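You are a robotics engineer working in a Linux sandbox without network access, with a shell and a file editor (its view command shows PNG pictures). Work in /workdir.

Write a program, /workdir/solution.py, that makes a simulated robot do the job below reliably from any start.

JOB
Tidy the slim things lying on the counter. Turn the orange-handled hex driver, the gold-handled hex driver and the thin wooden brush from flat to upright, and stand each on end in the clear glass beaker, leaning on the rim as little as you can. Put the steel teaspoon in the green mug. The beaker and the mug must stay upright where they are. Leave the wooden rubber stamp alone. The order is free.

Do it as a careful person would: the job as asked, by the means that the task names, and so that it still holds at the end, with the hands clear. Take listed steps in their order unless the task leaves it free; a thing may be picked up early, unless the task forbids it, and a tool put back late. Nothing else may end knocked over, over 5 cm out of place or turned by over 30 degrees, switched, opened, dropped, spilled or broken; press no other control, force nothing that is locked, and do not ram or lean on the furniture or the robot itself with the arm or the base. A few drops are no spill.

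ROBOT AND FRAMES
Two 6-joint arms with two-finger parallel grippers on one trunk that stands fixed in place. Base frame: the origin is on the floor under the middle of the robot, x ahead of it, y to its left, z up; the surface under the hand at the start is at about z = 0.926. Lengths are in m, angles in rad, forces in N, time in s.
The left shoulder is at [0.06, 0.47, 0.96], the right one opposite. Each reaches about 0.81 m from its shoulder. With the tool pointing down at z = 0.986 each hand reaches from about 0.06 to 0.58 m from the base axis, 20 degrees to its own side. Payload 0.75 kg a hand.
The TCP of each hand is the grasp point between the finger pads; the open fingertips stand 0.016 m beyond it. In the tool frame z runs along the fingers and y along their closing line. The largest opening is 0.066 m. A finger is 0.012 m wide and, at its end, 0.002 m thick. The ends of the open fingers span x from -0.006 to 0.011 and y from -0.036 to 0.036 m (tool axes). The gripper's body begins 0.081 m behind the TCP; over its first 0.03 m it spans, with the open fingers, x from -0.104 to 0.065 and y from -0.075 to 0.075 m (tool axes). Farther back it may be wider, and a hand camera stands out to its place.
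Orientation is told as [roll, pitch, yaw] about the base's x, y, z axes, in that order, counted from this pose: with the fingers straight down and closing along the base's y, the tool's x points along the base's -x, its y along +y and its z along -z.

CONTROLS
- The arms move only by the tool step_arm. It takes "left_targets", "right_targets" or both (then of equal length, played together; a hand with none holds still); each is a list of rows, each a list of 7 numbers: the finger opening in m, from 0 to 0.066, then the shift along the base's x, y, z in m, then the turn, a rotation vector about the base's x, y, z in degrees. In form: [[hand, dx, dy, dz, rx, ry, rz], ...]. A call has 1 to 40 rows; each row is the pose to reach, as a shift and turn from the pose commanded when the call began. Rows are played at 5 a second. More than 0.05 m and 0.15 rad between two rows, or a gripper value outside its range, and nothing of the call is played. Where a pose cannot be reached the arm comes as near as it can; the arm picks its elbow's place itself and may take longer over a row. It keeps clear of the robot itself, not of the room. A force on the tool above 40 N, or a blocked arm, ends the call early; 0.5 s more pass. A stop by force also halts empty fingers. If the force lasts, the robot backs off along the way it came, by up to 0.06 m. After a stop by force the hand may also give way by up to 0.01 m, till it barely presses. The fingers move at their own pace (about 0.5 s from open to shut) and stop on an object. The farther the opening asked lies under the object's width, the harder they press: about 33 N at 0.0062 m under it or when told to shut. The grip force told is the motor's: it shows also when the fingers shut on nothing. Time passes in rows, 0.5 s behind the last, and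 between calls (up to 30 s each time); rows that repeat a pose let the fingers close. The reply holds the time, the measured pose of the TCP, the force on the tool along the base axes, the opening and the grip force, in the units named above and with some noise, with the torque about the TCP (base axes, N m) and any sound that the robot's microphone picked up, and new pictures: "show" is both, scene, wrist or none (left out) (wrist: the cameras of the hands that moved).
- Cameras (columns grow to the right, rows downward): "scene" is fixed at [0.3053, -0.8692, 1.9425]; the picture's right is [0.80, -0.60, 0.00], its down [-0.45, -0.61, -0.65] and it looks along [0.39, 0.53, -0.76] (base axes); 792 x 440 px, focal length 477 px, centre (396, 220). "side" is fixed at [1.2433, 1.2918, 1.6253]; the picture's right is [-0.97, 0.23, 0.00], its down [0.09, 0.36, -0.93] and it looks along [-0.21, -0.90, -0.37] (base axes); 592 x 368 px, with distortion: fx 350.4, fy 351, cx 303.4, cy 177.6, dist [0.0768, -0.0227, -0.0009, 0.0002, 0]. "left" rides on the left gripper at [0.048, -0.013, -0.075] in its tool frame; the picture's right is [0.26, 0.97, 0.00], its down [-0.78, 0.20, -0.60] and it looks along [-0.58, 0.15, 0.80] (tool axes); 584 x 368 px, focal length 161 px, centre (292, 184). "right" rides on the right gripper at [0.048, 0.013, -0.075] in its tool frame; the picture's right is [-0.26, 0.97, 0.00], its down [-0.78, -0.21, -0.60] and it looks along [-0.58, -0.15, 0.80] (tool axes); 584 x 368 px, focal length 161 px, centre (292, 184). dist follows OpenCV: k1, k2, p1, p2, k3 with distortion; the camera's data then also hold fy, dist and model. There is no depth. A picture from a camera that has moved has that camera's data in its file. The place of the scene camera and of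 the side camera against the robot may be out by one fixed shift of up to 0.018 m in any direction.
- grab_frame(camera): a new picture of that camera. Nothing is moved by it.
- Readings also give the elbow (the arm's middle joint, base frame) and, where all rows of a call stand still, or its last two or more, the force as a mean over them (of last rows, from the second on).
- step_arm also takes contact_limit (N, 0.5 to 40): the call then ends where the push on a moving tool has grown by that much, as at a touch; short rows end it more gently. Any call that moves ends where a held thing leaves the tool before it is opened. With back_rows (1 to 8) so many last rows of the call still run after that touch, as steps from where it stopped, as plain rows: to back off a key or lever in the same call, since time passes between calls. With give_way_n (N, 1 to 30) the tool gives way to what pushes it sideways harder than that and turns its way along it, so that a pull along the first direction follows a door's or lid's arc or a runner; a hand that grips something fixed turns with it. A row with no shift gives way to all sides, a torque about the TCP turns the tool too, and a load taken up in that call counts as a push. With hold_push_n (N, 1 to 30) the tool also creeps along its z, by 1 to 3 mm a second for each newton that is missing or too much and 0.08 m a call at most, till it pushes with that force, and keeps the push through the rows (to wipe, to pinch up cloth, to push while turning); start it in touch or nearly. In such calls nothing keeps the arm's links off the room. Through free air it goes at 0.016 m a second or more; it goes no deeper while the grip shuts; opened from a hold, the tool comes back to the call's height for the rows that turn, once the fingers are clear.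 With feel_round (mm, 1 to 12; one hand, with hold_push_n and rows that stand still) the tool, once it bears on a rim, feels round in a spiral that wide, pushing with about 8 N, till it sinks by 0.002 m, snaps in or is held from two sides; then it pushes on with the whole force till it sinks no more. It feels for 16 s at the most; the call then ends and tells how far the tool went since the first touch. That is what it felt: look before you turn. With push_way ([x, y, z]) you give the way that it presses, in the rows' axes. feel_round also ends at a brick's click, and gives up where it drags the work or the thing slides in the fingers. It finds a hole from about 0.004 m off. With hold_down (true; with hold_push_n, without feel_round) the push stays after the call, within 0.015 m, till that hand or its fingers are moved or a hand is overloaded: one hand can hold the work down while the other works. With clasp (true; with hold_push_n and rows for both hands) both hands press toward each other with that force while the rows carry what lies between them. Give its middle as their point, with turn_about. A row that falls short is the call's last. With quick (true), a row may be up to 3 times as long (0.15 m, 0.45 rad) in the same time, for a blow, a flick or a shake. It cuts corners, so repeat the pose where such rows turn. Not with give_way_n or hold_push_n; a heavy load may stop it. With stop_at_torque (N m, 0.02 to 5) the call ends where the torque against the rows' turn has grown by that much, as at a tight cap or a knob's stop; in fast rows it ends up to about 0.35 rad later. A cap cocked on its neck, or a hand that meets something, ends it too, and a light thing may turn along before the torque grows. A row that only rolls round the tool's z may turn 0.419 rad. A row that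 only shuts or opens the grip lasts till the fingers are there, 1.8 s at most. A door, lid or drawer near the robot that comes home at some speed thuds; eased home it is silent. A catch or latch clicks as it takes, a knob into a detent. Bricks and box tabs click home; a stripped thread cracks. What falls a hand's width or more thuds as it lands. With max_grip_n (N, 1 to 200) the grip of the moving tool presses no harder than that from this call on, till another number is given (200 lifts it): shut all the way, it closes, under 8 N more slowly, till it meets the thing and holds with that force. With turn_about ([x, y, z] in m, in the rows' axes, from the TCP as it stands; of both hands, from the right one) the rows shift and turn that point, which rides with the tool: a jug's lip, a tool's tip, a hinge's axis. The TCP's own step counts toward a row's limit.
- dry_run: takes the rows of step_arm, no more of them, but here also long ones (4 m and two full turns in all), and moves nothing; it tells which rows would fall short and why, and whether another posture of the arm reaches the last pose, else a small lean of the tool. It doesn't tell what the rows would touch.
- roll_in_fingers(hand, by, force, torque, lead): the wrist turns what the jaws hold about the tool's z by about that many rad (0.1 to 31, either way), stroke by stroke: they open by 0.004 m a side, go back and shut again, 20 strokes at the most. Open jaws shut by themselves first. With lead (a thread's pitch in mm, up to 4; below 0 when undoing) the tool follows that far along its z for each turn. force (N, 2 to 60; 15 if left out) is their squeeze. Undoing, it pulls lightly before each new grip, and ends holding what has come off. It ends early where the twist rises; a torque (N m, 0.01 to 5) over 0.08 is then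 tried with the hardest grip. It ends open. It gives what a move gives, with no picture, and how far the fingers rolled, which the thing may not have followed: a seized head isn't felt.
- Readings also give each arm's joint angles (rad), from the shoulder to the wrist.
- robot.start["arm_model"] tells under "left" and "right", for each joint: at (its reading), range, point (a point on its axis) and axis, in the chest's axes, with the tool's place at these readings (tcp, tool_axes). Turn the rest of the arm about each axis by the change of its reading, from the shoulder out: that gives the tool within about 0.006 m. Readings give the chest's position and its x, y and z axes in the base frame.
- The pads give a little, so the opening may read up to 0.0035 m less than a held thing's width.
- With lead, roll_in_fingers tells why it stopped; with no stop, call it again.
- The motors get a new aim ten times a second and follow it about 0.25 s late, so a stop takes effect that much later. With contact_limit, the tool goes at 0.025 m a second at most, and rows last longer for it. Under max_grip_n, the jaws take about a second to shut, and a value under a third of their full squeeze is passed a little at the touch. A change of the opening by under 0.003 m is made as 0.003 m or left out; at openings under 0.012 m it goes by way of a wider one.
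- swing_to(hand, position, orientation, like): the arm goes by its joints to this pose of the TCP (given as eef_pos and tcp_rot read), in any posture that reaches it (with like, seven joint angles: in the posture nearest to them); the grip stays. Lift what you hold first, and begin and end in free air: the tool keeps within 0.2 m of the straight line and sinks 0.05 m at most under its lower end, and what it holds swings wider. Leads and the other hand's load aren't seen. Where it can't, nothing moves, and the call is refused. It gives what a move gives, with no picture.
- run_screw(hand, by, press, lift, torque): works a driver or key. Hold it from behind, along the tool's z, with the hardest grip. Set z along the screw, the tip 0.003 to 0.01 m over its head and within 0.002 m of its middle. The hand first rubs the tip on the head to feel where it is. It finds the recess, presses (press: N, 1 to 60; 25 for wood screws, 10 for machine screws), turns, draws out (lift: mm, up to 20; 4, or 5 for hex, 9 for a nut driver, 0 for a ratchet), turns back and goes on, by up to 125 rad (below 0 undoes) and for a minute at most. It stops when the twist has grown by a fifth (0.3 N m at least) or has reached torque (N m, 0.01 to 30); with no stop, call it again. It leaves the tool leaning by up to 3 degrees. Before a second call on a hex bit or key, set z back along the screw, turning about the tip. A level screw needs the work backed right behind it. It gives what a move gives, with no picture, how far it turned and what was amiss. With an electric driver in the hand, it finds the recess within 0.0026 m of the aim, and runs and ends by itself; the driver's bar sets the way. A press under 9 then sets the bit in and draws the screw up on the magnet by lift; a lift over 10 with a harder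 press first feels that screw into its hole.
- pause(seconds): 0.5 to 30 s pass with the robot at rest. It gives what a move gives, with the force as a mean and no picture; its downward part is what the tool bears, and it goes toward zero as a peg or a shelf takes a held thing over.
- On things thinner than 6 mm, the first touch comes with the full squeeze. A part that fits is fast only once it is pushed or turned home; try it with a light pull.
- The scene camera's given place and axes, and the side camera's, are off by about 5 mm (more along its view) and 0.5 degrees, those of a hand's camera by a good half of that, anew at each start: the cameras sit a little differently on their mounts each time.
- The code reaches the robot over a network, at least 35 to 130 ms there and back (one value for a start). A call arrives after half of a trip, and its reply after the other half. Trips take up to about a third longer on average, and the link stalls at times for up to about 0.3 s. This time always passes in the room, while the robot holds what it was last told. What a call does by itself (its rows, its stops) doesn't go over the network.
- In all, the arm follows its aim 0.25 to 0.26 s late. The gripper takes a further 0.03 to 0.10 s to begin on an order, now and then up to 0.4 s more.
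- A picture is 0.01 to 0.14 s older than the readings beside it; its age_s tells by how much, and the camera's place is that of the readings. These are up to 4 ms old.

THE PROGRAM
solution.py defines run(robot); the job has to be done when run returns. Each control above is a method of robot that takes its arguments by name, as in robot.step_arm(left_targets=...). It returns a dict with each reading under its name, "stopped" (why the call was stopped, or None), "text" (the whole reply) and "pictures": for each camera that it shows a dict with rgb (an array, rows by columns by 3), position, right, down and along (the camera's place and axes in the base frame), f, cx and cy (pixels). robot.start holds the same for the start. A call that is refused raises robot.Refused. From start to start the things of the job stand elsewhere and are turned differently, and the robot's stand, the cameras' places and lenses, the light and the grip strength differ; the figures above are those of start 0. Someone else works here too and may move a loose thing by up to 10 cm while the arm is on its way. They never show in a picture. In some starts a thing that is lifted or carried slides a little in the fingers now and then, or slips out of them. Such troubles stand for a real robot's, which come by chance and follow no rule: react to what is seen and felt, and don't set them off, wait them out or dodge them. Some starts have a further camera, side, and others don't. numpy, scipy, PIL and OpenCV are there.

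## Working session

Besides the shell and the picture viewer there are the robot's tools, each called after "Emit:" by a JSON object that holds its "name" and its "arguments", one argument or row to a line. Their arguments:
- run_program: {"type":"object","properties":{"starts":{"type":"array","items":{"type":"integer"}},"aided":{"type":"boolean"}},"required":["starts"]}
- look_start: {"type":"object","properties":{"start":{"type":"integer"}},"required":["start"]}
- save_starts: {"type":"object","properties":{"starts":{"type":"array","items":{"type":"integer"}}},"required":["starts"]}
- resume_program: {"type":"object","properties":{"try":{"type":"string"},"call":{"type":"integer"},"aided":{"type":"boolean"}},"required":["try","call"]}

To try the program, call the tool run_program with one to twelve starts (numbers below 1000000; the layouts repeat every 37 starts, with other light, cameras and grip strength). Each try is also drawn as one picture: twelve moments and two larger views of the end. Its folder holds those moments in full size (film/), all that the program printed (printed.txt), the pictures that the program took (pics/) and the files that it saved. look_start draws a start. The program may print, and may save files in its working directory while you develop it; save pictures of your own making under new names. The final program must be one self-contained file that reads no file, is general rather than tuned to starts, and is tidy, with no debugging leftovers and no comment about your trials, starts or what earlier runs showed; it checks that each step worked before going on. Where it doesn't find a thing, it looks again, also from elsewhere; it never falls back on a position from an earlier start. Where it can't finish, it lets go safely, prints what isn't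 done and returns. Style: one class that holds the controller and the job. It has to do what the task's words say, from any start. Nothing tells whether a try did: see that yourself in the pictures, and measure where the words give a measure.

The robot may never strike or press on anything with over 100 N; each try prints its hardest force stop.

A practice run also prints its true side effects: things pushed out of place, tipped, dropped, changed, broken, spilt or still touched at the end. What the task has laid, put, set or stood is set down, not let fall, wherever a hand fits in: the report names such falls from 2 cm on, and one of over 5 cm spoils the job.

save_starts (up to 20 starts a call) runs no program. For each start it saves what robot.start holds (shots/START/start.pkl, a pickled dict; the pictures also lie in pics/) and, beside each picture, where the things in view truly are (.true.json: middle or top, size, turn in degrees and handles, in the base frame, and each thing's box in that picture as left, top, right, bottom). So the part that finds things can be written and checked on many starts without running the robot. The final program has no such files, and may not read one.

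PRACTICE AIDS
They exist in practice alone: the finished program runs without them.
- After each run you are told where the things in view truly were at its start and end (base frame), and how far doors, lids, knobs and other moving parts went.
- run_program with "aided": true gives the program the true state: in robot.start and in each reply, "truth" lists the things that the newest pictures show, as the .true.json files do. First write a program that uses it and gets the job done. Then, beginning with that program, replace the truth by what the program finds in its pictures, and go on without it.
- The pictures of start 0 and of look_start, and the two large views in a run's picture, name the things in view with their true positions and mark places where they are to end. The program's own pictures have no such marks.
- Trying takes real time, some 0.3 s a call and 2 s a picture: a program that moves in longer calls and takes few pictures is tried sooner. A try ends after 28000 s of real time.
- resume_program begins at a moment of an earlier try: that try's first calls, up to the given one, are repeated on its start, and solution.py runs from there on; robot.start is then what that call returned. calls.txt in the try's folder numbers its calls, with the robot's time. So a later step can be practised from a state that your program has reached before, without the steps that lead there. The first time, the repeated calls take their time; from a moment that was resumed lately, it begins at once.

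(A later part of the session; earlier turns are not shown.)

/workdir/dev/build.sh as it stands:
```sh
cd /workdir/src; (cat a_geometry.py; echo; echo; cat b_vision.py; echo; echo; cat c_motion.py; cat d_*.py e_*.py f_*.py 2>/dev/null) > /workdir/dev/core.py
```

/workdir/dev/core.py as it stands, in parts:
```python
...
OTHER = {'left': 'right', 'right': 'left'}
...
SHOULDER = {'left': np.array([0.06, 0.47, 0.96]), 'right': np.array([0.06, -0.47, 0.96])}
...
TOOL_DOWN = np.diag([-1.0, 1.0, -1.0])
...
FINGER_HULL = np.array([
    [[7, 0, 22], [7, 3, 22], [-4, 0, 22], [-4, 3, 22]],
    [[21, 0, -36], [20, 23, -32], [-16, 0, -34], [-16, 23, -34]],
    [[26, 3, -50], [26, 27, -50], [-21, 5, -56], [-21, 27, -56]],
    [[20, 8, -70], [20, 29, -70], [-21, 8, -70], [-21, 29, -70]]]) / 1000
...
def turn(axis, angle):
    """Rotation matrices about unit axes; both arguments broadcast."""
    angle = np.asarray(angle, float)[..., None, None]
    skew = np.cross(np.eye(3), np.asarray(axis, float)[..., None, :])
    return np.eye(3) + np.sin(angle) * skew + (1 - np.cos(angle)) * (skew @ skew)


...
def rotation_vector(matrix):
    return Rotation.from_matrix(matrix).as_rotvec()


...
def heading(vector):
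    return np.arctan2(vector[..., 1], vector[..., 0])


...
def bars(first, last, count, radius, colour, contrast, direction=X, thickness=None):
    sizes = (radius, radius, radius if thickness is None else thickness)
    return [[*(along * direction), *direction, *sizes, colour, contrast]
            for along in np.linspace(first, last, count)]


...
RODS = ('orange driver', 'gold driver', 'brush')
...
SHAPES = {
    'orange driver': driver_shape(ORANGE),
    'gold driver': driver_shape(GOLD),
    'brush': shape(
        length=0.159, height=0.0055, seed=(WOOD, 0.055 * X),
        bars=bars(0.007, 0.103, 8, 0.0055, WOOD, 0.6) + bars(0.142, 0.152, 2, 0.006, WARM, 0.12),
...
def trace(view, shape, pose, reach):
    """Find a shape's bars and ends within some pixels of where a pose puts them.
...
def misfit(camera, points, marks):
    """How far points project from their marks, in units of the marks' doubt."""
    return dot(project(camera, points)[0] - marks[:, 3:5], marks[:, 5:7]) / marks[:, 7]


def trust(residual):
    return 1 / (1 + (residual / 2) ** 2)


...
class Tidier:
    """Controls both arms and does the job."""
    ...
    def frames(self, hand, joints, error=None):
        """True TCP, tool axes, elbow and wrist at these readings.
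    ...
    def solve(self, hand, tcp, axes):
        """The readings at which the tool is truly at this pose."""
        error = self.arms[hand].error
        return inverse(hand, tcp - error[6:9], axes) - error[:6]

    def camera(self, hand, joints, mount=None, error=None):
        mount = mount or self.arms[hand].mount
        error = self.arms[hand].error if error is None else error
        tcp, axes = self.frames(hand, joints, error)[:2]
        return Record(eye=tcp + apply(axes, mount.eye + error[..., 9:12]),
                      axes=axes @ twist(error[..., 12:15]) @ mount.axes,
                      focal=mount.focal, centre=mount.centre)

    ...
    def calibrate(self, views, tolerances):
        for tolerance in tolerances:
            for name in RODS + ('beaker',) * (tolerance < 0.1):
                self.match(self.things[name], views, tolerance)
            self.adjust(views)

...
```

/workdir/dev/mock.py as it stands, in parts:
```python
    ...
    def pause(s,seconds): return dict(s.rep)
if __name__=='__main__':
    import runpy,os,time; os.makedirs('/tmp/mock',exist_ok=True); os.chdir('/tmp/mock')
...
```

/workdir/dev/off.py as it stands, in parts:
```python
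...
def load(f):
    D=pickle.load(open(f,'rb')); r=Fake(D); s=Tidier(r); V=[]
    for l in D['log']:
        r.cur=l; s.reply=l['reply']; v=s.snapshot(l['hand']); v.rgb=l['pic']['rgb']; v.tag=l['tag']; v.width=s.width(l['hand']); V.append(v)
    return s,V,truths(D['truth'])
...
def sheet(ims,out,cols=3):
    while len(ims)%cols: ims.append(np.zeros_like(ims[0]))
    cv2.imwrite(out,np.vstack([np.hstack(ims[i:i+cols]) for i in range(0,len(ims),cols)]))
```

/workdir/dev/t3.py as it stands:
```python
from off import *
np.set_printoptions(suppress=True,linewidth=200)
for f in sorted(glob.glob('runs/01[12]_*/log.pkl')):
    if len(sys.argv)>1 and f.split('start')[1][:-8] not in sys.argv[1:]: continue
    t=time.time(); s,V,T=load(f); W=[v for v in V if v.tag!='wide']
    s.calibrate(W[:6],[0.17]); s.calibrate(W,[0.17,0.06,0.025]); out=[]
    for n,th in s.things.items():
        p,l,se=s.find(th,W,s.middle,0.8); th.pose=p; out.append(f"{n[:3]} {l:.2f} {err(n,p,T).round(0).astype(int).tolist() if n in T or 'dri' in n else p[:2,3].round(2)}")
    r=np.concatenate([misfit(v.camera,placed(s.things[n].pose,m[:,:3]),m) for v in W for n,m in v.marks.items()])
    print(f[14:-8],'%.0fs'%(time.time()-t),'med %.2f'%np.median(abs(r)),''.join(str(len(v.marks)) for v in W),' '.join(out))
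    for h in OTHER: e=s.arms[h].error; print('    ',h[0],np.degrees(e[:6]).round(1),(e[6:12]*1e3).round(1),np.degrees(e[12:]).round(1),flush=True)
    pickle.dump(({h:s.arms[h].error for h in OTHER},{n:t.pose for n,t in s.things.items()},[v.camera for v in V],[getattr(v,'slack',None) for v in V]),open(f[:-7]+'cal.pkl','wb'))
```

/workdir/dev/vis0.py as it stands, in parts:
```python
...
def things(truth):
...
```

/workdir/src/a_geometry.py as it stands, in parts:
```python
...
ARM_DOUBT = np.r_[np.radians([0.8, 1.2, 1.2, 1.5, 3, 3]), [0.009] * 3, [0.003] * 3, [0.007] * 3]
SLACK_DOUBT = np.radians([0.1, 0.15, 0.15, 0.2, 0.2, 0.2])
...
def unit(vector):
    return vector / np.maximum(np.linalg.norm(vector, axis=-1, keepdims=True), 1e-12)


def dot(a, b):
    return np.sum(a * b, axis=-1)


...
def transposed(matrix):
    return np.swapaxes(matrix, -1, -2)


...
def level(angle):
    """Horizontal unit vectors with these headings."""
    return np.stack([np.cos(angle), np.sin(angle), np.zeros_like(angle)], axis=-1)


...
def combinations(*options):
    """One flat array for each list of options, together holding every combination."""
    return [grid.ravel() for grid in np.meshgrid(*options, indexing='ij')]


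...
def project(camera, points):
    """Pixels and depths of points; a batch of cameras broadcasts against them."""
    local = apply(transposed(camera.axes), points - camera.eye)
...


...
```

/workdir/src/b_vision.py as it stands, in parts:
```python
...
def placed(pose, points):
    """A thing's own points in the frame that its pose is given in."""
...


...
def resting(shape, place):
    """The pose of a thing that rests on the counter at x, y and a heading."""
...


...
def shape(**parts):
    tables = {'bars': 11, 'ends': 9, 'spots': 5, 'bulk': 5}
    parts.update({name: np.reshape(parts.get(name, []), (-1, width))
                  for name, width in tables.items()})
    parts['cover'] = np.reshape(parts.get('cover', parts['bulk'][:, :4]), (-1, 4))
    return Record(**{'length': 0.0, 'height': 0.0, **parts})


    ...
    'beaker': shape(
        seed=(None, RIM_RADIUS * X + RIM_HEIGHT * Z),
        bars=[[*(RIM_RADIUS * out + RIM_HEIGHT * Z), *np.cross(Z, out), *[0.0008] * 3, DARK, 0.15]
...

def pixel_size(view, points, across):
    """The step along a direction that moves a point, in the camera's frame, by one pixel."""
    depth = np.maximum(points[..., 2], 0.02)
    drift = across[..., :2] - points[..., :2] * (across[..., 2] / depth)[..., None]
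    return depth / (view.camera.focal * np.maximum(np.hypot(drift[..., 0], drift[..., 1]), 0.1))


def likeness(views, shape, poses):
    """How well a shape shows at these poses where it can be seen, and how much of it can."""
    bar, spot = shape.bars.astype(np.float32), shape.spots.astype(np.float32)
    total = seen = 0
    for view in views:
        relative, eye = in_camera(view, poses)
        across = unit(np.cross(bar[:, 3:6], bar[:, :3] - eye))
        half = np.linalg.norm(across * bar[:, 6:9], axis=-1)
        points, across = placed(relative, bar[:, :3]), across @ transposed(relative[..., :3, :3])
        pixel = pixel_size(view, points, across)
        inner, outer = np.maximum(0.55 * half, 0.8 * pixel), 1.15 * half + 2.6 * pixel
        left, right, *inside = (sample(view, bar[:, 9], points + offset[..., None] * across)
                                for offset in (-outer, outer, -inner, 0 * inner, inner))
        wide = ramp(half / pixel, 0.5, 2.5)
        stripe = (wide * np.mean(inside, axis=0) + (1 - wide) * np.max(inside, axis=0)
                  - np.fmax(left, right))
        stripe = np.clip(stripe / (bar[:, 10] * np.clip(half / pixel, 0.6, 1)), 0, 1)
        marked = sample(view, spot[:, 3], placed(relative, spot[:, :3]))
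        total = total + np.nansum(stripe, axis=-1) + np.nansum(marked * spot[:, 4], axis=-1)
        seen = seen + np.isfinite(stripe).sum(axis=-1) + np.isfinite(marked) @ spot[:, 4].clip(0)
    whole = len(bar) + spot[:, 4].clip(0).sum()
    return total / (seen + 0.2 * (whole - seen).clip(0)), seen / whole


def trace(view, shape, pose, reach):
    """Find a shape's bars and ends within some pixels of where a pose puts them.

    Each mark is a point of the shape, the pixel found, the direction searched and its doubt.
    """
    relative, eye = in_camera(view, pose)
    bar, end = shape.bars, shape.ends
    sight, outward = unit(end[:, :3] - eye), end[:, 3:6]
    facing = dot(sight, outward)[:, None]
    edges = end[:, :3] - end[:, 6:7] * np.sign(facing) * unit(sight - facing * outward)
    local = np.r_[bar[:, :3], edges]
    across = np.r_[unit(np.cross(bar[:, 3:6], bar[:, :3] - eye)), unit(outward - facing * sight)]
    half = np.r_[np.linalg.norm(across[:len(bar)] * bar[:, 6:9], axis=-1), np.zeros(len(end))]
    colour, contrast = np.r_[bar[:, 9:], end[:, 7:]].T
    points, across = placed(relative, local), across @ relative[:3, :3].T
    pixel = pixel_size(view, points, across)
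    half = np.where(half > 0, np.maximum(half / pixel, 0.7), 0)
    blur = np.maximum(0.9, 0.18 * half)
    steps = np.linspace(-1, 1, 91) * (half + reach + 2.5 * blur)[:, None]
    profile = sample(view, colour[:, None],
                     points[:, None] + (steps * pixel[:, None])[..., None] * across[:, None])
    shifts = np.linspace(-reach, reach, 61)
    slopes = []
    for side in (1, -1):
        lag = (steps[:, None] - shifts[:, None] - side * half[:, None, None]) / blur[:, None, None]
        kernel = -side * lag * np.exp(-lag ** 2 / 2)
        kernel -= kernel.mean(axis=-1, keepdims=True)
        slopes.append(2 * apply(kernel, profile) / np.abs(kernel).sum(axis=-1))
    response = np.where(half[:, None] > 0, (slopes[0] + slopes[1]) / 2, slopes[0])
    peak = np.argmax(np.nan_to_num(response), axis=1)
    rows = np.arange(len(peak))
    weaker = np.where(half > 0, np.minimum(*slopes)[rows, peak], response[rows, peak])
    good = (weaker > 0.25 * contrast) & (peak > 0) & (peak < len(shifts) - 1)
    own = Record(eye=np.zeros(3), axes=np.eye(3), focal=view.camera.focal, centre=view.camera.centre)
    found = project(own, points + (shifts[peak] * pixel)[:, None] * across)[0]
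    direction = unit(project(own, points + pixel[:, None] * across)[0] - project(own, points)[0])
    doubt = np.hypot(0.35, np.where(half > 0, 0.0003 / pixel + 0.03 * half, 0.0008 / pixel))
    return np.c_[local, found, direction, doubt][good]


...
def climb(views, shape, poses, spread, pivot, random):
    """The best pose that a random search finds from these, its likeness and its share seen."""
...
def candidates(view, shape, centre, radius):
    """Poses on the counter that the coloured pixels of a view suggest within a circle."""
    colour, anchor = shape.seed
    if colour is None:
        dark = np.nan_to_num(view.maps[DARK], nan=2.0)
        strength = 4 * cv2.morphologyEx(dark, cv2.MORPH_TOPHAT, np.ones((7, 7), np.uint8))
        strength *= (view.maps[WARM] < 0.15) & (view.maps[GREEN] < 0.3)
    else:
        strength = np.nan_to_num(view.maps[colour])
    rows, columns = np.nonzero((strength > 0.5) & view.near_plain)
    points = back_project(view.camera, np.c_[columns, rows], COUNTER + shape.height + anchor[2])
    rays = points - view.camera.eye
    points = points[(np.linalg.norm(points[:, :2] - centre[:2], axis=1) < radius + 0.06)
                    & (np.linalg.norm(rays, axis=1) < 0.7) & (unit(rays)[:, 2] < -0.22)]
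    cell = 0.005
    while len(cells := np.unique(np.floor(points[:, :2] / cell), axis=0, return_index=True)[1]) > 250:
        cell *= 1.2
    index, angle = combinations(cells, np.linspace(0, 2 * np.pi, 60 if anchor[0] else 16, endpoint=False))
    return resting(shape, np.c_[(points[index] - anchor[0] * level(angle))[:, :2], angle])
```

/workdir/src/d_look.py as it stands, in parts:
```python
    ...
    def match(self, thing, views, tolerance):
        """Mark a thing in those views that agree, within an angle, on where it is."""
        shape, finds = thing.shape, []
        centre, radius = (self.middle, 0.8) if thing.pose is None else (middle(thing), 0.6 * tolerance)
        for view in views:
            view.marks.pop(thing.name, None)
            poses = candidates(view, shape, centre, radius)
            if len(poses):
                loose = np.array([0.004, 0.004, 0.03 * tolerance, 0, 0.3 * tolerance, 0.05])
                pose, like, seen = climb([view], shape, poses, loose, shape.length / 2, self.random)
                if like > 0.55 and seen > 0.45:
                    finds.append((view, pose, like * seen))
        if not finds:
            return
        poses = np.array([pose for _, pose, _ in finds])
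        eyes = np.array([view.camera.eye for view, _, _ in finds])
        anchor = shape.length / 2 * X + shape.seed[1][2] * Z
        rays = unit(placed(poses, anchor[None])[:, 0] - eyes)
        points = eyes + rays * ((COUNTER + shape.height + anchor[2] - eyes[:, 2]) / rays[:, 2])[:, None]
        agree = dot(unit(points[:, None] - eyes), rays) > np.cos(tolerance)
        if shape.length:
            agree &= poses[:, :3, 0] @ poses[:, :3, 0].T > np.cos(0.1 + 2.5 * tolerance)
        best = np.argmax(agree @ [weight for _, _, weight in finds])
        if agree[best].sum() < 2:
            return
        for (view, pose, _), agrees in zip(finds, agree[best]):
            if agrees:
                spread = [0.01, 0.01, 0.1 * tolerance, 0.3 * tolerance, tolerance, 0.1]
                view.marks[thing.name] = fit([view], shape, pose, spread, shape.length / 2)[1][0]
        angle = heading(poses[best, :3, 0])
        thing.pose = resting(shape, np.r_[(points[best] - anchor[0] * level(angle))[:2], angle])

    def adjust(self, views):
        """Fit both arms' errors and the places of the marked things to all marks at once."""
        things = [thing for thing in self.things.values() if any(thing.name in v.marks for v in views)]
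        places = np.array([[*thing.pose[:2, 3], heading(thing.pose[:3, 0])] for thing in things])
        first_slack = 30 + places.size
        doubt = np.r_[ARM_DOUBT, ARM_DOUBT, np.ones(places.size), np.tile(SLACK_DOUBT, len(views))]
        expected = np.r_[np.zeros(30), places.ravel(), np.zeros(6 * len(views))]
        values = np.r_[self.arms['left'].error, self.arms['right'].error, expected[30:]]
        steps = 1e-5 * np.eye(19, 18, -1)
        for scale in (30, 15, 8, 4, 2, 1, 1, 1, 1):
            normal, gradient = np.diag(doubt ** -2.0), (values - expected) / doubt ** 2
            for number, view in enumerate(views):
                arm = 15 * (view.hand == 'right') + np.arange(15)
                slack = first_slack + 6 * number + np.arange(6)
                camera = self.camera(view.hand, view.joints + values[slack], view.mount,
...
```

View /workdir/dev/a.png

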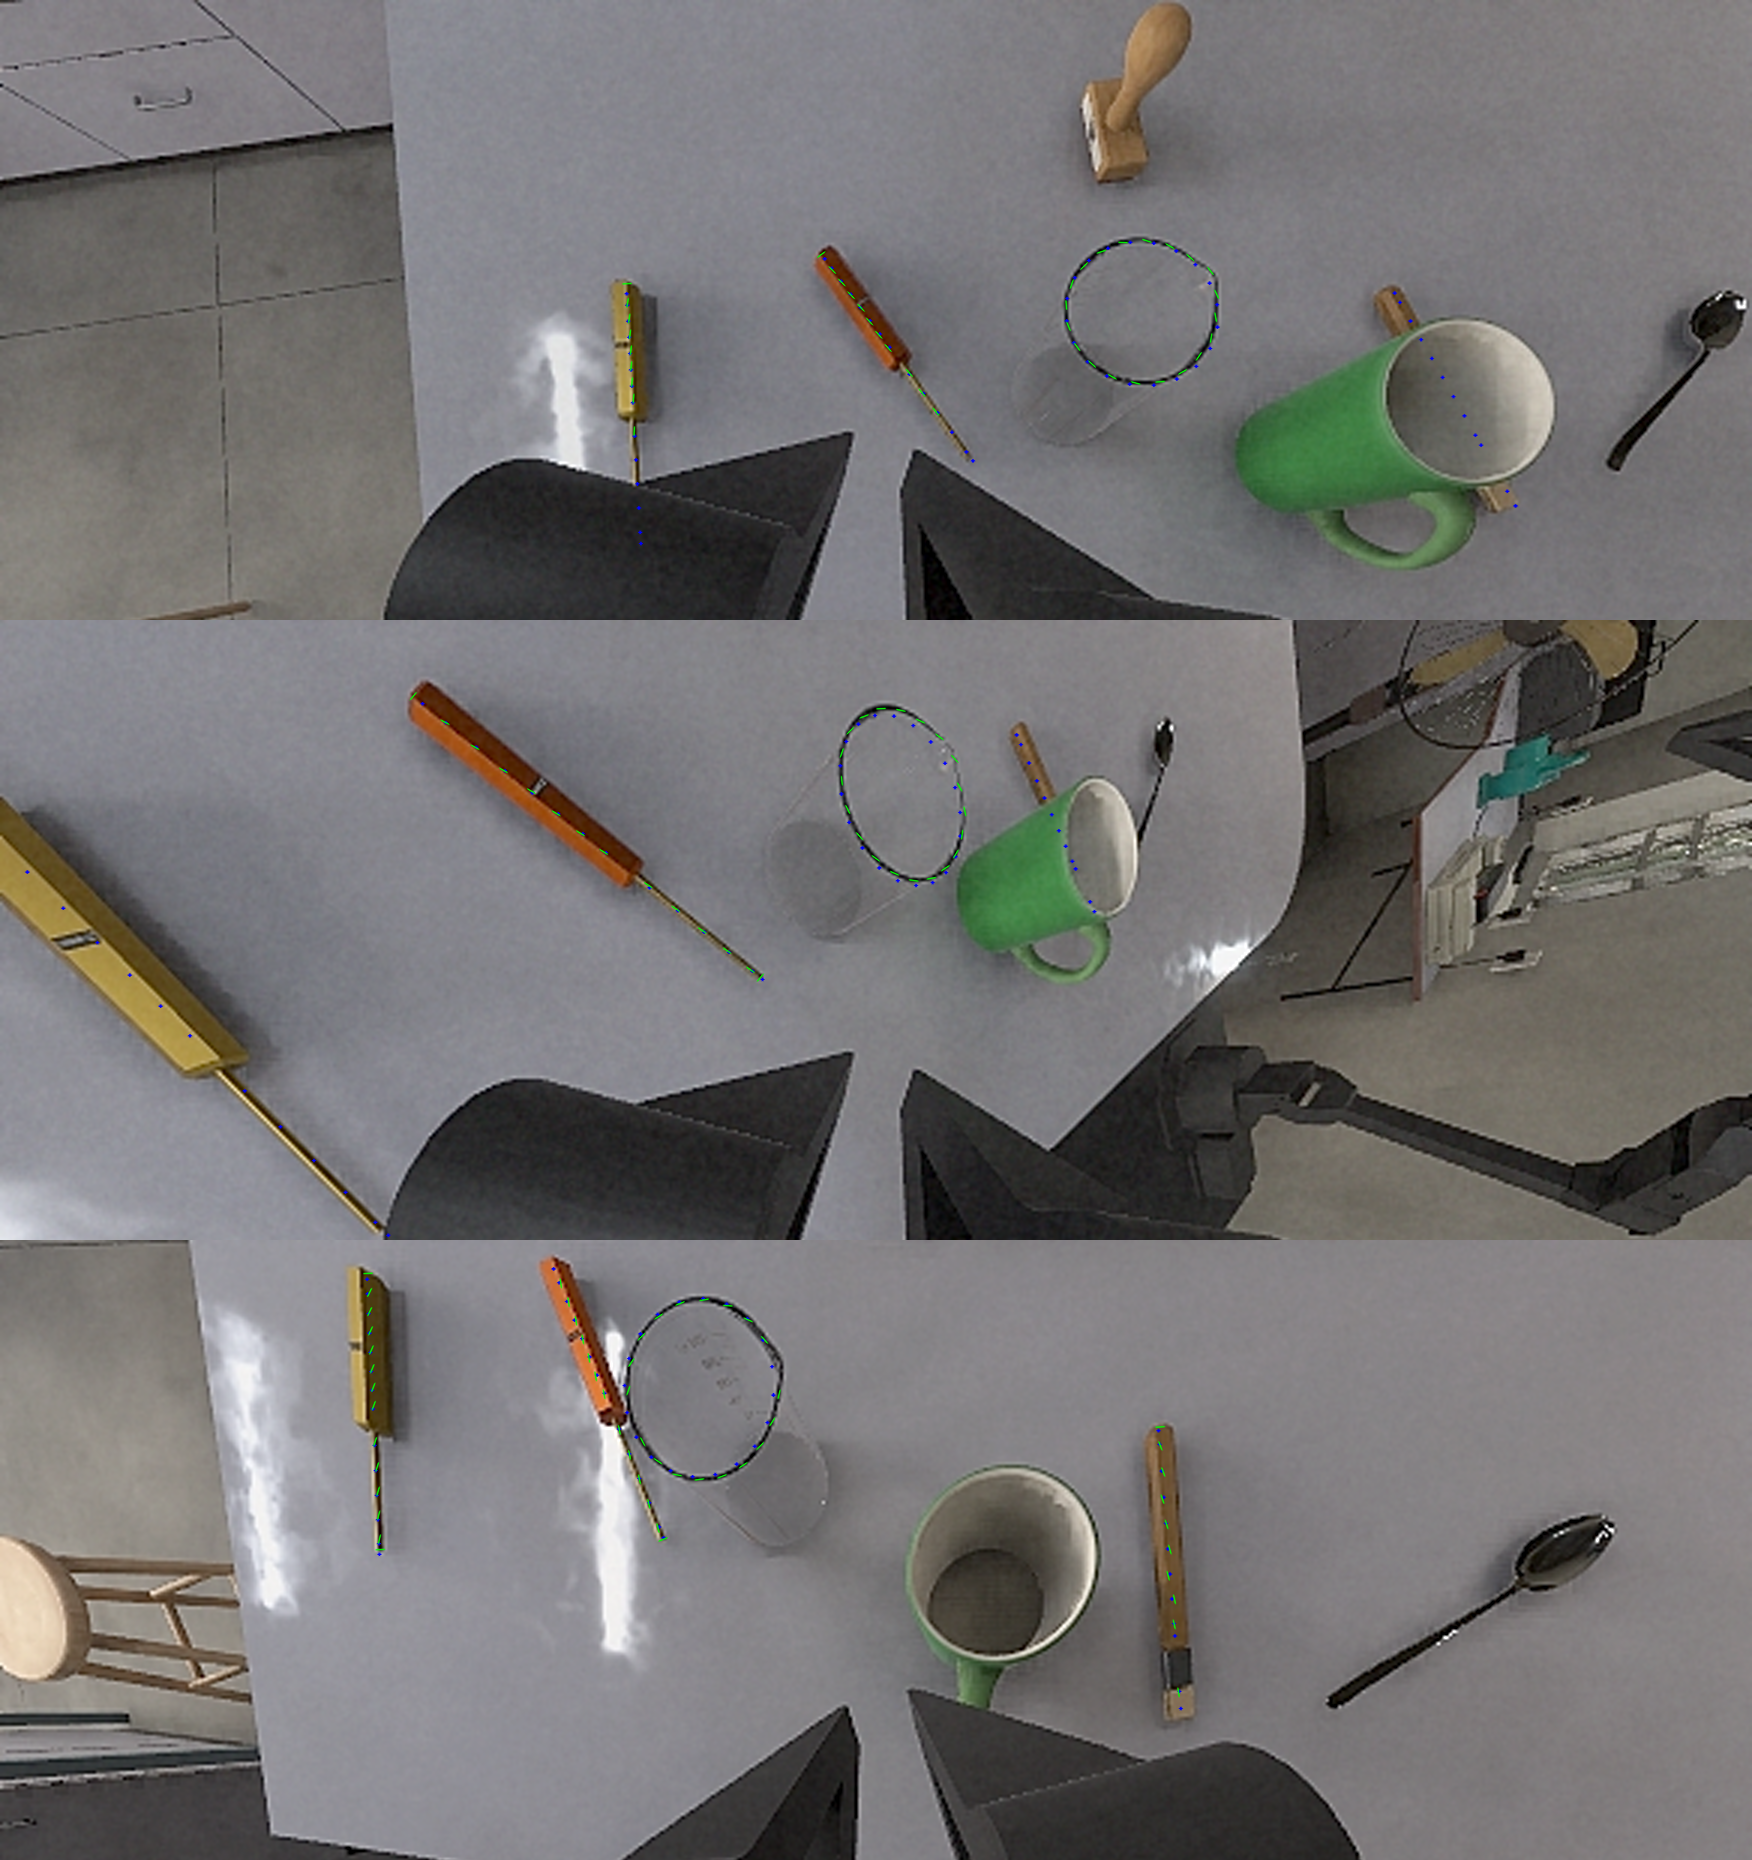

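```bash
cd /workdir/src && python3 - <<'E'
p='b_vision.py'; t=open(p).read()
a=t.index("def pixel_size("); b=t.index("def likeness(")
t=t[:a]+'''def crossing(view, points, along, across):
    """The picture's normal to a line, and the step across the line that is one pixel along it."""
    depth = np.maximum(points[..., 2:], 0.02)
    along, across = (way[..., :2] - points[..., :2] * way[..., 2:] / depth for way in (along, across))
    normal = unit(along[..., ::-1] * np.float32([-1, 1]))
    return normal, depth[..., 0] / (view.camera.focal * np.maximum(np.abs(dot(normal, across)), 0.1))


'''+t[b:]
t=t.replace("""        points, across = placed(relative, bar[:, :3]), across @ transposed(relative[..., :3, :3])
        pixel = pixel_size(view, points, across)
""","""        points, axes = placed(relative, bar[:, :3]), transposed(relative[..., :3, :3])
        across = across @ axes
        pixel = crossing(view, points, bar[:, 3:6] @ axes, across)[1]
""")
t=t.replace("""    points, across = placed(relative, local), across @ relative[:3, :3].T
    pixel = pixel_size(view, points, across)
""","""    along = np.r_[bar[:, 3:6], np.cross(outward, sight)] @ relative[:3, :3].T
    points, across = placed(relative, local), across @ relative[:3, :3].T
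    normal, pixel = crossing(view, points, along, across)
""")
t=t.replace("""    own = Record(eye=np.zeros(3), axes=np.eye(3), focal=view.camera.focal, centre=view.camera.centre)
    found = project(own, points + (shifts[peak] * pixel)[:, None] * across)[0]
    direction = unit(project(own, points + pixel[:, None] * across)[0] - project(own, points)[0])
""","""    found = points + (shifts[peak] * pixel)[:, None] * across
    found = view.camera.centre + view.camera.focal * found[:, :2] / np.maximum(found[:, 2:], 0.02)
""")
t=t.replace("np.c_[local, found, direction, doubt]","np.c_[local, found, normal, doubt]").replace("the pixel found, the direction searched and its doubt","the pixel found, the picture's normal there and a doubt")
t=t.replace("""    index, angle = combinations(cells, np.linspace(0, 2 * np.pi, 60 if anchor[0] else 16, endpoint=False))
    return resting(shape, np.c_[(points[index] - anchor[0] * level(angle))[:, :2], angle])
""","""    angles = np.linspace(0, 2 * np.pi, 60 if anchor[0] else 16, endpoint=False)
    index, angle = combinations(cells, angles)
    origins = points[index] - anchor[0] * level(angle)
    return resting(shape, np.c_[origins[:, :2], angle * (not shape.round)])
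""")
t=t.replace("{'length': 0.0, 'height': 0.0, **parts}","{'length': 0.0, 'height': 0.0, 'round': False, **parts}").replace("        seed=(None, RIM","        round=True, seed=(None, RIM")
open(p,'w').write(t)
p='d_look.py'; t=open(p).read()
t=t.replace("""            if len(poses):
                loose = np.array([0.004, 0.004, 0.03 * tolerance, 0, 0.3 * tolerance, 0.05])
                pose, like, seen = climb([view], shape, poses, loose, shape.length / 2, self.random)
                if like > 0.55 and seen > 0.45:
""","""            if thing.pose is not None:
                poses = np.r_[poses, [thing.pose]]
            if len(poses):
                loose = [0.004, 0.004, 0.03 * tolerance, 0, 0.3 * tolerance * slim, 0.05 * slim]
                pose, like, seen = climb([view], shape, poses, loose, shape.length / 2, self.random)
                if like > 0.5 and seen > 0.45:
""")
t=t.replace("shape, finds = thing.shape, []","shape, slim, finds = thing.shape, thing.shape.length > 0, []")
t=t.replace("        if shape.length:\n            agree &=","        if slim:\n            agree &=")
t=t.replace("spread = [0.01, 0.01, 0.1 * tolerance, 0.3 * tolerance, tolerance, 0.1]","spread = [0.01, 0.01, 0.1 * tolerance, 0.3 * tolerance, tolerance, 0.1 * slim]")
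t=t.replace("""        doubt = np.r_[ARM_DOUBT, ARM_DOUBT, np.ones(places.size), np.tile(SLACK_DOUBT, len(views))]
""","""        freedom = [[1, 1, 1e-4 if thing.shape.round else 1] for thing in things]
        doubt = np.r_[ARM_DOUBT, ARM_DOUBT, np.ravel(freedom), np.tile(SLACK_DOUBT, len(views))]
""")
open(p,'w').write(t)
E
sh ../dev/build.sh; cd /workdir;  sed -i "s/    for h in OTHER: e=/    for h in OTHER if len(sys.argv)>1 else []: e=/" dev/t3.py; OMP_NUM_THREADS=1 python3 dev/t3.py 2>&1 | tail -50
```

```text
0 20s med 0.47 32424433233444 ora 0.88 [-5, 2, 0] gol 0.90 [-6, 2, 0] bru 0.74 [-4, 1, 0] spo 0.83 [-2, 2, 0] bea 0.91 [-5, 6, 0] mug 0.78 [-4, 3, -6] sta 0.96 [0, 2, 0]
22 16s med 0.35 33211142341411 ora 0.83 [2, 1, 0] gol 0.93 [1, 1, -1] bru 0.94 [1, -4, -1] spo 0.80 [92, -63, -167] bea 0.89 [4, -3, 0] mug 0.84 [3, 1, 107] sta 0.97 [-3, -2, -1]
8 14s med 0.37 32311422223113 ora 0.87 [-5, 1, 0] gol 0.88 [-2, 4, 0] bru 0.99 [-5, 4, 1] spo 0.64 [-1, 0, 2] bea 0.78 [-8, 2, 0] mug 0.91 [-1, 2, -171] sta 0.96 [-6, -1, -6]
1 17s med 0.36 23301433334322 ora 0.79 [3, -3, 0] gol 0.81 [4, -2, 0] bru 0.70 [-4, -6, 0] spo 0.76 [0, -5, 1] bea 0.84 [8, -4, 0] mug 0.69 [4, -2, -12] sta 0.88 [-1, -6, -6]
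10 16s med 0.39 32413433443422 ora 0.79 [2, -1, 0] gol 0.81 [3, 2, 0] bru 0.89 [3, -4, -1] spo 0.72 [121, 113, 78] bea 0.80 [4, 1, 0] mug 0.86 [-1, 1, -7] sta 0.91 [2, -3, -3]
11 17s med 0.42 24102341323442 ora 0.67 [-9, 6, 0] gol 0.69 [-10, 5, 0] bru 0.72 [-5, 13, 0] spo 0.57 [-3, 2, -6] bea 0.73 [-11, 4, 0] mug 0.69 [-6, 5, 6] sta 0.79 [-6, 5, 4]
14 16s med 0.39 33104433333334 ora 0.84 [-1, -1, 0] gol 0.95 [-2, 0, -1] bru 0.64 [-8, -1, -1] spo 0.88 [-5, 3, -1] bea 0.85 [-4, 2, 0] mug 0.78 [-2, 0, -3] sta 0.97 [-6, -2, 2]
18 17s med 0.48 23004124434433 ora 0.93 [2, 2, 0] gol 0.95 [2, 2, 1] bru 1.00 [4, 0, 0] spo 0.75 [3, -3, -2] bea 0.84 [3, 5, 0] mug 0.90 [4, 2, 2] sta 0.87 [2, -2, -6]
20 17s med 0.58 42324243333334 ora 0.80 [-1, -3, -1] gol 0.86 [1, -4, 0] bru 0.98 [-3, 3, -1] spo 0.80 [-12, 0, -4] bea 0.89 [4, -4, 0] mug 0.89 [-2, -4, 10] sta 0.97 [1, -8, -1]
26 18s med 0.34 42442444424444 ora 0.91 [-5, 2, 0] gol 0.87 [-2, 2, 0] bru 0.92 [-1, 1, 0] spo 0.83 [-4, 1, -1] bea 0.90 [-4, 6, 0] mug 0.93 [-1, 4, 3] sta 0.94 [-1, -1, 3]
28 16s med 0.38 42123023433333 ora 0.87 [-1, -11, 0] gol 0.92 [-1, -10, 0] bru 1.00 [5, -8, -1] spo 0.75 [-6, -13, -3] bea 0.87 [-2, -15, 0] mug 0.88 [-3, -13, 163] sta 0.93 [-5, -14, 5]
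3 16s med 0.70 33212221232223 ora 0.65 [-7, -1, 0] gol 0.91 [-3, -3, -1] bru 0.78 [-11, -4, 0] spo 0.91 [-7, -5, 0] bea 0.86 [-9, -7, 0] mug 0.84 [-6, -5, 3] sta 0.87 [-3, -5, 11]
31 17s med 0.64 22242233333444 ora 0.86 [7, 3, 0] gol 0.88 [6, 5, 1] bru 0.84 [17, 5, 0] spo 0.59 [10, 3, -2] bea 0.83 [7, 7, 0] mug 0.69 [7, 6, 33] sta 0.93 [8, 0, -4]
33 16s med 0.53 22121022234424 ora 0.96 [-4, 0, 0] gol 0.81 [-3, -1, 0] bru 0.60 [-4, -1, -1] spo 0.78 [-7, -2, 2] bea 0.93 [0, -1, 0] mug 0.72 [-2, 1, 116] sta 0.96 [-10, -3, 0]
5 15s med 0.28 43213133343343 ora 0.90 [-6, -3, 0] gol 0.90 [-4, 0, -1] bru 1.00 [-10, -3, 0] spo 0.76 [-3, -4, -4] bea 0.83 [-6, 1, 0] mug 0.87 [-6, -2, -9] sta 0.79 [-7, -2, 1]
```

```bash
cd /workdir; cat > dev/t5.py <<'E'
from off import *
import core,inspect,textwrap
np.set_printoptions(suppress=True,linewidth=200)
src=textwrap.dedent(inspect.getsource(Tidier.adjust)).replace("[[1, 1, 1e-4 if thing.shape.round else 1] for thing in things]","[[6e-4,6e-4,1e-4 if thing.shape.round else 0.006] for thing in things]")
ns=dict(vars(core)); exec(src,ns); anchored=ns['adjust']
def tplace(n,th,T):
    ks=[k for k in T if k==n or ('driver' in n and k[0]=='d')]; p=min((T[k] for k in ks),key=lambda p:np.linalg.norm(p[:2]-th.pose[:2,3])).copy()
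    if n=='beaker': p[2]=0
    return p
if __name__=='__main__':
  acc={}
  for f in sorted(glob.glob('runs/01[12]_*/log.pkl')):
    s,V,T=load(f); W=[v for v in V if v.tag!='wide']; E,P,C,_=pickle.load(open(f[:-7]+'cal.pkl','rb'))
    for h in OTHER: s.arms[h].error=E[h]
    for v,c in zip(V,C): v.camera=c
    for n in P: s.things[n].pose=P[n]
    s.calibrate(W,[0.025]); E={h:s.arms[h].error.copy() for h in OTHER}
    for n in RODS+('beaker',): s.things[n].pose=resting(SHAPES[n],tplace(n,s.things[n],T))
    anchored(s,W); o=''
    for h in OTHER:
        for tgt,tilt in(([0.52,0.15*np.sign(SHOULDER[h][1]),0.945],0.3),([0.55,0,1.05],1.1)):
            R=turn(Z,heading(tgt-SHOULDER[h]))@turn(Y,-tilt)@TOOL_DOWN; q=s.solve(h,np.array(tgt),R); p,R1=s.frames(h,q,E[h])[:2]
            o+=' %s dz %.1f tilt %.1f'%(h[0],(p[2]-tgt[2])*1e3,np.degrees(np.hypot(*rotation_vector(R1@R.T)[:2])))
    print(f[14:-8],o,flush=True)
    pickle.dump(({h:s.arms[h].error for h in OTHER},[s.camera(v.hand,v.joints+getattr(v,'slack',0),v.mount) for v in V]),open(f[:-7]+'true.pkl','wb'))
    for v in W:
        if 'spoon' in T:
            s.things['spoon'].pose=resting(SHAPES['spoon'],T['spoon']); v.marks['spoon']=trace(v,SHAPES['spoon'],s.things['spoon'].pose,3)
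        s.things['mug'].pose=resting(SHAPES['mug'],T['mug']); v.marks['mug']=trace(v,SHAPES['mug'],s.things['mug'].pose,4)
        for n,m in v.marks.items():
            pose=s.things[n].pose
            if n=='beaker':
                tb=tplace(n,s.things[n],T); yaw=T['beaker'][2]
            r=misfit(v.camera,placed(pose,m[:,:3]),m); J=np.array([(misfit(v.camera,placed(pose,m[:,:3]+1e-4*e),m)-r)/0.1 for e in np.eye(3)]).T
            for row,rr,j in zip(m,r,J):
                if n=='beaker':
                    a=heading(row[:3]); key=(n,int(np.round(((a-yaw+np.pi)%(2*np.pi)-np.pi)/0.52))); j=j@turn(Z,a)
                else:
                    sh=SHAPES[n]; d=np.linalg.norm(sh.bars[:,:3]-row[:3],axis=1); key=(n[-6:],round(row[0]+row[2],3)) if d.min()<1e-6 else (n[-6:],9+np.argmin(np.linalg.norm(sh.ends[:,:3]-row[:3],axis=1)))
                acc.setdefault(key,[]).append(np.r_[rr,j])
  for k in sorted(acc):
    A=np.array(acc[k]); x=np.zeros(3)
    for _ in range(10): r=A[:,0]+A[:,1:]@x; w=trust(r); x=x-np.linalg.solve((A[:,1:].T*w)@A[:,1:]+np.eye(3)*2,(A[:,1:].T*w)@r+2*x)
    print(k,len(A),x.round(1),'med %.2f -> %.2f'%(np.median(abs(A[:,0])),np.median(abs(r))))
E
OMP_NUM_THREADS=1 python3 dev/t5.py
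```

```text
0  l dz -0.6 tilt 0.2 l dz -0.2 tilt 0.2 r dz 1.4 tilt 0.1 r dz 1.2 tilt 0.2
22  l dz 1.2 tilt 0.3 l dz 0.6 tilt 0.3 r dz 0.8 tilt 0.2 r dz 0.4 tilt 0.2
8  l dz -0.8 tilt 0.1 l dz -0.7 tilt 0.1 r dz -1.7 tilt 0.2 r dz -1.4 tilt 0.2
1  l dz 0.6 tilt 0.3 l dz -0.1 tilt 0.3 r dz 0.3 tilt 0.2 r dz 0.1 tilt 0.2
10  l dz 1.2 tilt 0.2 l dz 1.6 tilt 0.2 r dz 0.7 tilt 0.1 r dz 0.5 tilt 0.1
11  l dz -0.1 tilt 0.3 l dz -0.6 tilt 0.4 r dz 0.1 tilt 0.2 r dz 0.5 tilt 0.2
14  l dz -0.3 tilt 0.1 l dz -0.1 tilt 0.1 r dz 0.4 tilt 0.1 r dz 0.3 tilt 0.1
18  l dz -0.4 tilt 0.1 l dz -0.3 tilt 0.3 r dz 1.7 tilt 0.1 r dz 1.6 tilt 0.2
20  l dz 0.8 tilt 0.6 l dz -0.3 tilt 0.7 r dz 2.0 tilt 0.5 r dz 1.3 tilt 0.6
26  l dz -0.9 tilt 0.3 l dz -0.3 tilt 0.3 r dz 0.6 tilt 0.2 r dz 0.4 tilt 0.2
28  l dz 0.7 tilt 0.3 l dz 0.6 tilt 0.5 r dz 0.0 tilt 0.2 r dz 0.4 tilt 0.3
3  l dz -0.6 tilt 0.3 l dz -1.3 tilt 0.4 r dz -1.1 tilt 0.4 r dz -0.3 tilt 0.5
31  l dz -2.5 tilt 0.2 l dz -2.3 tilt 0.1 r dz 1.0 tilt 0.2 r dz 1.3 tilt 0.2
33  l dz -0.1 tilt 0.1 l dz -0.1 tilt 0.2 r dz -0.8 tilt 0.2 r dz -1.3 tilt 0.2
5  l dz 1.5 tilt 0.4 l dz 1.6 tilt 0.5 r dz 1.0 tilt 0.2 r dz 1.4 tilt 0.2
('beaker', -6) 82 [ 1.8 -1.  -0.2] med 2.66 -> 1.22
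('beaker', -5) 185 [-0.1 -1.3  0.1] med 0.77 -> 0.82
('beaker', -4) 177 [-0.1 -0.4  0. ] med 0.53 -> 0.48
('beaker', -3) 175 [-0.  -0.8  0.1] med 0.51 -> 0.53
('beaker', -2) 209 [ 0.1 -1.7  0.2] med 0.63 -> 0.56
('beaker', -1) 189 [ 0.2 -1.1  0.2] med 0.69 -> 0.63
('beaker', 0) 205 [ 0.2 -1.   0.3] med 0.54 -> 0.47
('beaker', 1) 215 [ 0.1 -0.5  0.1] med 0.53 -> 0.49
('beaker', 2) 200 [ 0.1 -1.1 -0. ] med 0.54 -> 0.53
('beaker', 3) 229 [ 0.  -1.9 -0.1] med 0.48 -> 0.48
('beaker', 4) 205 [-0.1 -1.4 -0.1] med 0.61 -> 0.53
('beaker', 5) 193 [-0.1 -0.9  0. ] med 0.69 -> 0.61
('beaker', 6) 83 [ 1.1  0.8 -0. ] med 1.46 -> 0.90
('brush', np.float64(0.007)) 116 [ 0.1 -0.  -0.1] med 0.22 -> 0.20
('brush', np.float64(0.021)) 120 [ 0.1  0.  -0.1] med 0.23 -> 0.21
('brush', np.float64(0.034)) 120 [ 0.1  0.  -0.1] med 0.22 -> 0.21
('brush', np.float64(0.048)) 122 [0.1 0.  0.1] med 0.18 -> 0.17
('brush', np.float64(0.062)) 120 [ 0. -0.  0.] med 0.14 -> 0.14
('brush', np.float64(0.076)) 123 [0. 0. 0.] med 0.19 -> 0.19
('brush', np.float64(0.089)) 125 [-0. -0.  0.] med 0.20 -> 0.21
('brush', np.float64(0.103)) 122 [-0.  -0.   0.1] med 0.21 -> 0.22
('brush', np.float64(0.142)) 110 [-0.1  0.1 -0.3] med 0.51 -> 0.47
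('brush', np.float64(0.152)) 92 [-0.1 -0.1 -0.2] med 0.60 -> 0.60
('brush', np.int64(9)) 104 [ 0.  -0.1 -0. ] med 0.65 -> 0.68
('brush', np.int64(10)) 81 [ 4.  -0.2  0.6] med 3.46 -> 1.83
('driver', np.float64(0.008)) 196 [ 0.2 -0.   0.1] med 0.31 -> 0.33
('driver', np.float64(0.019)) 227 [ 0.3 -0.  -0.1] med 0.28 -> 0.28
('driver', np.float64(0.03)) 228 [ 0.2 -0.  -0.1] med 0.27 -> 0.27
('driver', np.float64(0.041)) 230 [ 0.2  0.  -0.2] med 0.30 -> 0.30
('driver', np.float64(0.052)) 234 [ 0.2 -0.1 -0.1] med 0.31 -> 0.29
('driver', np.float64(0.063)) 232 [ 0.1 -0.  -0. ] med 0.31 -> 0.30
('driver', np.float64(0.074)) 224 [ 0.1 -0.   0. ] med 0.30 -> 0.29
('driver', np.float64(0.096)) 193 [-0.1  0.1  0. ] med 0.40 -> 0.37
('driver', np.float64(0.112)) 202 [-0.2  0.   0.1] med 0.28 -> 0.25
('driver', np.float64(0.127)) 195 [-0.2  0.   0.1] med 0.20 -> 0.23
('driver', np.float64(0.143)) 177 [-0.2  0.   0. ] med 0.22 -> 0.22
('driver', np.float64(0.158)) 148 [-0.2 -0.   0. ] med 0.24 -> 0.24
('driver', np.int64(9)) 196 [ 1.4 -0.6 -0.9] med 1.58 -> 1.04
('driver', np.int64(10)) 152 [-1.   0.2  0.4] med 0.94 -> 0.69
('mug', np.float64(0.008)) 90 [0.5 0.7 0. ] med 0.87 -> 0.86
('mug', np.float64(0.016)) 89 [ 0.7  0.6 -0. ] med 0.84 -> 0.93
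('mug', np.float64(0.024)) 87 [ 0.3  0.5 -0. ] med 0.86 -> 0.79
('mug', np.float64(0.032)) 85 [0.3 0.5 0. ] med 0.87 -> 0.91
('mug', np.float64(0.04)) 80 [0.3 0.5 0. ] med 0.88 -> 0.86
('mug', np.int64(9)) 133 [0.1 0.4 1.8] med 1.67 -> 1.00
('spoon', np.float64(0.012)) 110 [0.  0.1 0.3] med 1.81 -> 1.97
('spoon', np.float64(0.018)) 111 [0.  0.6 0.2] med 1.56 -> 1.59
('spoon', np.float64(0.024)) 113 [0.  0.2 0.5] med 1.61 -> 1.47
('spoon', np.float64(0.03)) 110 [ 0.  -0.1  0.7] med 1.75 -> 1.54
('spoon', np.float64(0.055)) 77 [0.  0.4 3.2] med 3.01 -> 1.69
('spoon', np.float64(0.07)) 104 [0.  0.5 2.1] med 2.75 -> 1.63
('spoon', np.float64(0.085)) 115 [0.  0.2 0.6] med 1.89 -> 1.90
('spoon', np.float64(0.1)) 113 [ 0.   0.4 -2.6] med 2.40 -> 1.66
('spoon', np.float64(0.111)) 109 [ 0.   0.1 -3.5] med 3.35 -> 1.26
('spoon', np.float64(0.121)) 97 [-0.   0.4 -4.5] med 3.68 -> 1.31
('spoon', np.float64(0.132)) 92 [ 0.   0.1 -4.7] med 3.96 -> 1.43
('spoon', np.int64(9)) 120 [1.  0.4 1.6] med 1.93 -> 2.00
('spoon', np.int64(10)) 70 [-1.1  0.3 -3.2] med 1.80 -> 1.08
```

```bash
cd /workdir; cat > dev/t6.py <<'E'
from off import *
ims=[]
for st in (0,8,22):
    s,V,T=load(glob.glob(f'runs/01[12]_start{st}/log.pkl')[0])
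    for i in (0,10,3,15):
        v=V[i]; m=s.arms[v.hand].mount; x0=200; im=cv2.resize((255*(v.rgb[115:215,x0:x0+180,::-1]/255.)**0.6).astype(np.uint8),None,fx=4.8,fy=4.8,interpolation=cv2.INTER_CUBIC)
        for sg in (1,-1):
            for u in project(m,((FINGER_HULL[:2]+[0,v.width/2,0])*[1,sg,1]).reshape(-1,3))[0]: cv2.circle(im,tuple(np.int32((u-[x0,115]+.5)*4.8)),3,(0,0,255),-1)
        if st!=8: ims.append(im)
sheet(ims,'dev/a.png',2)
E
python3 dev/t6.py
```

```text
(no output)
```

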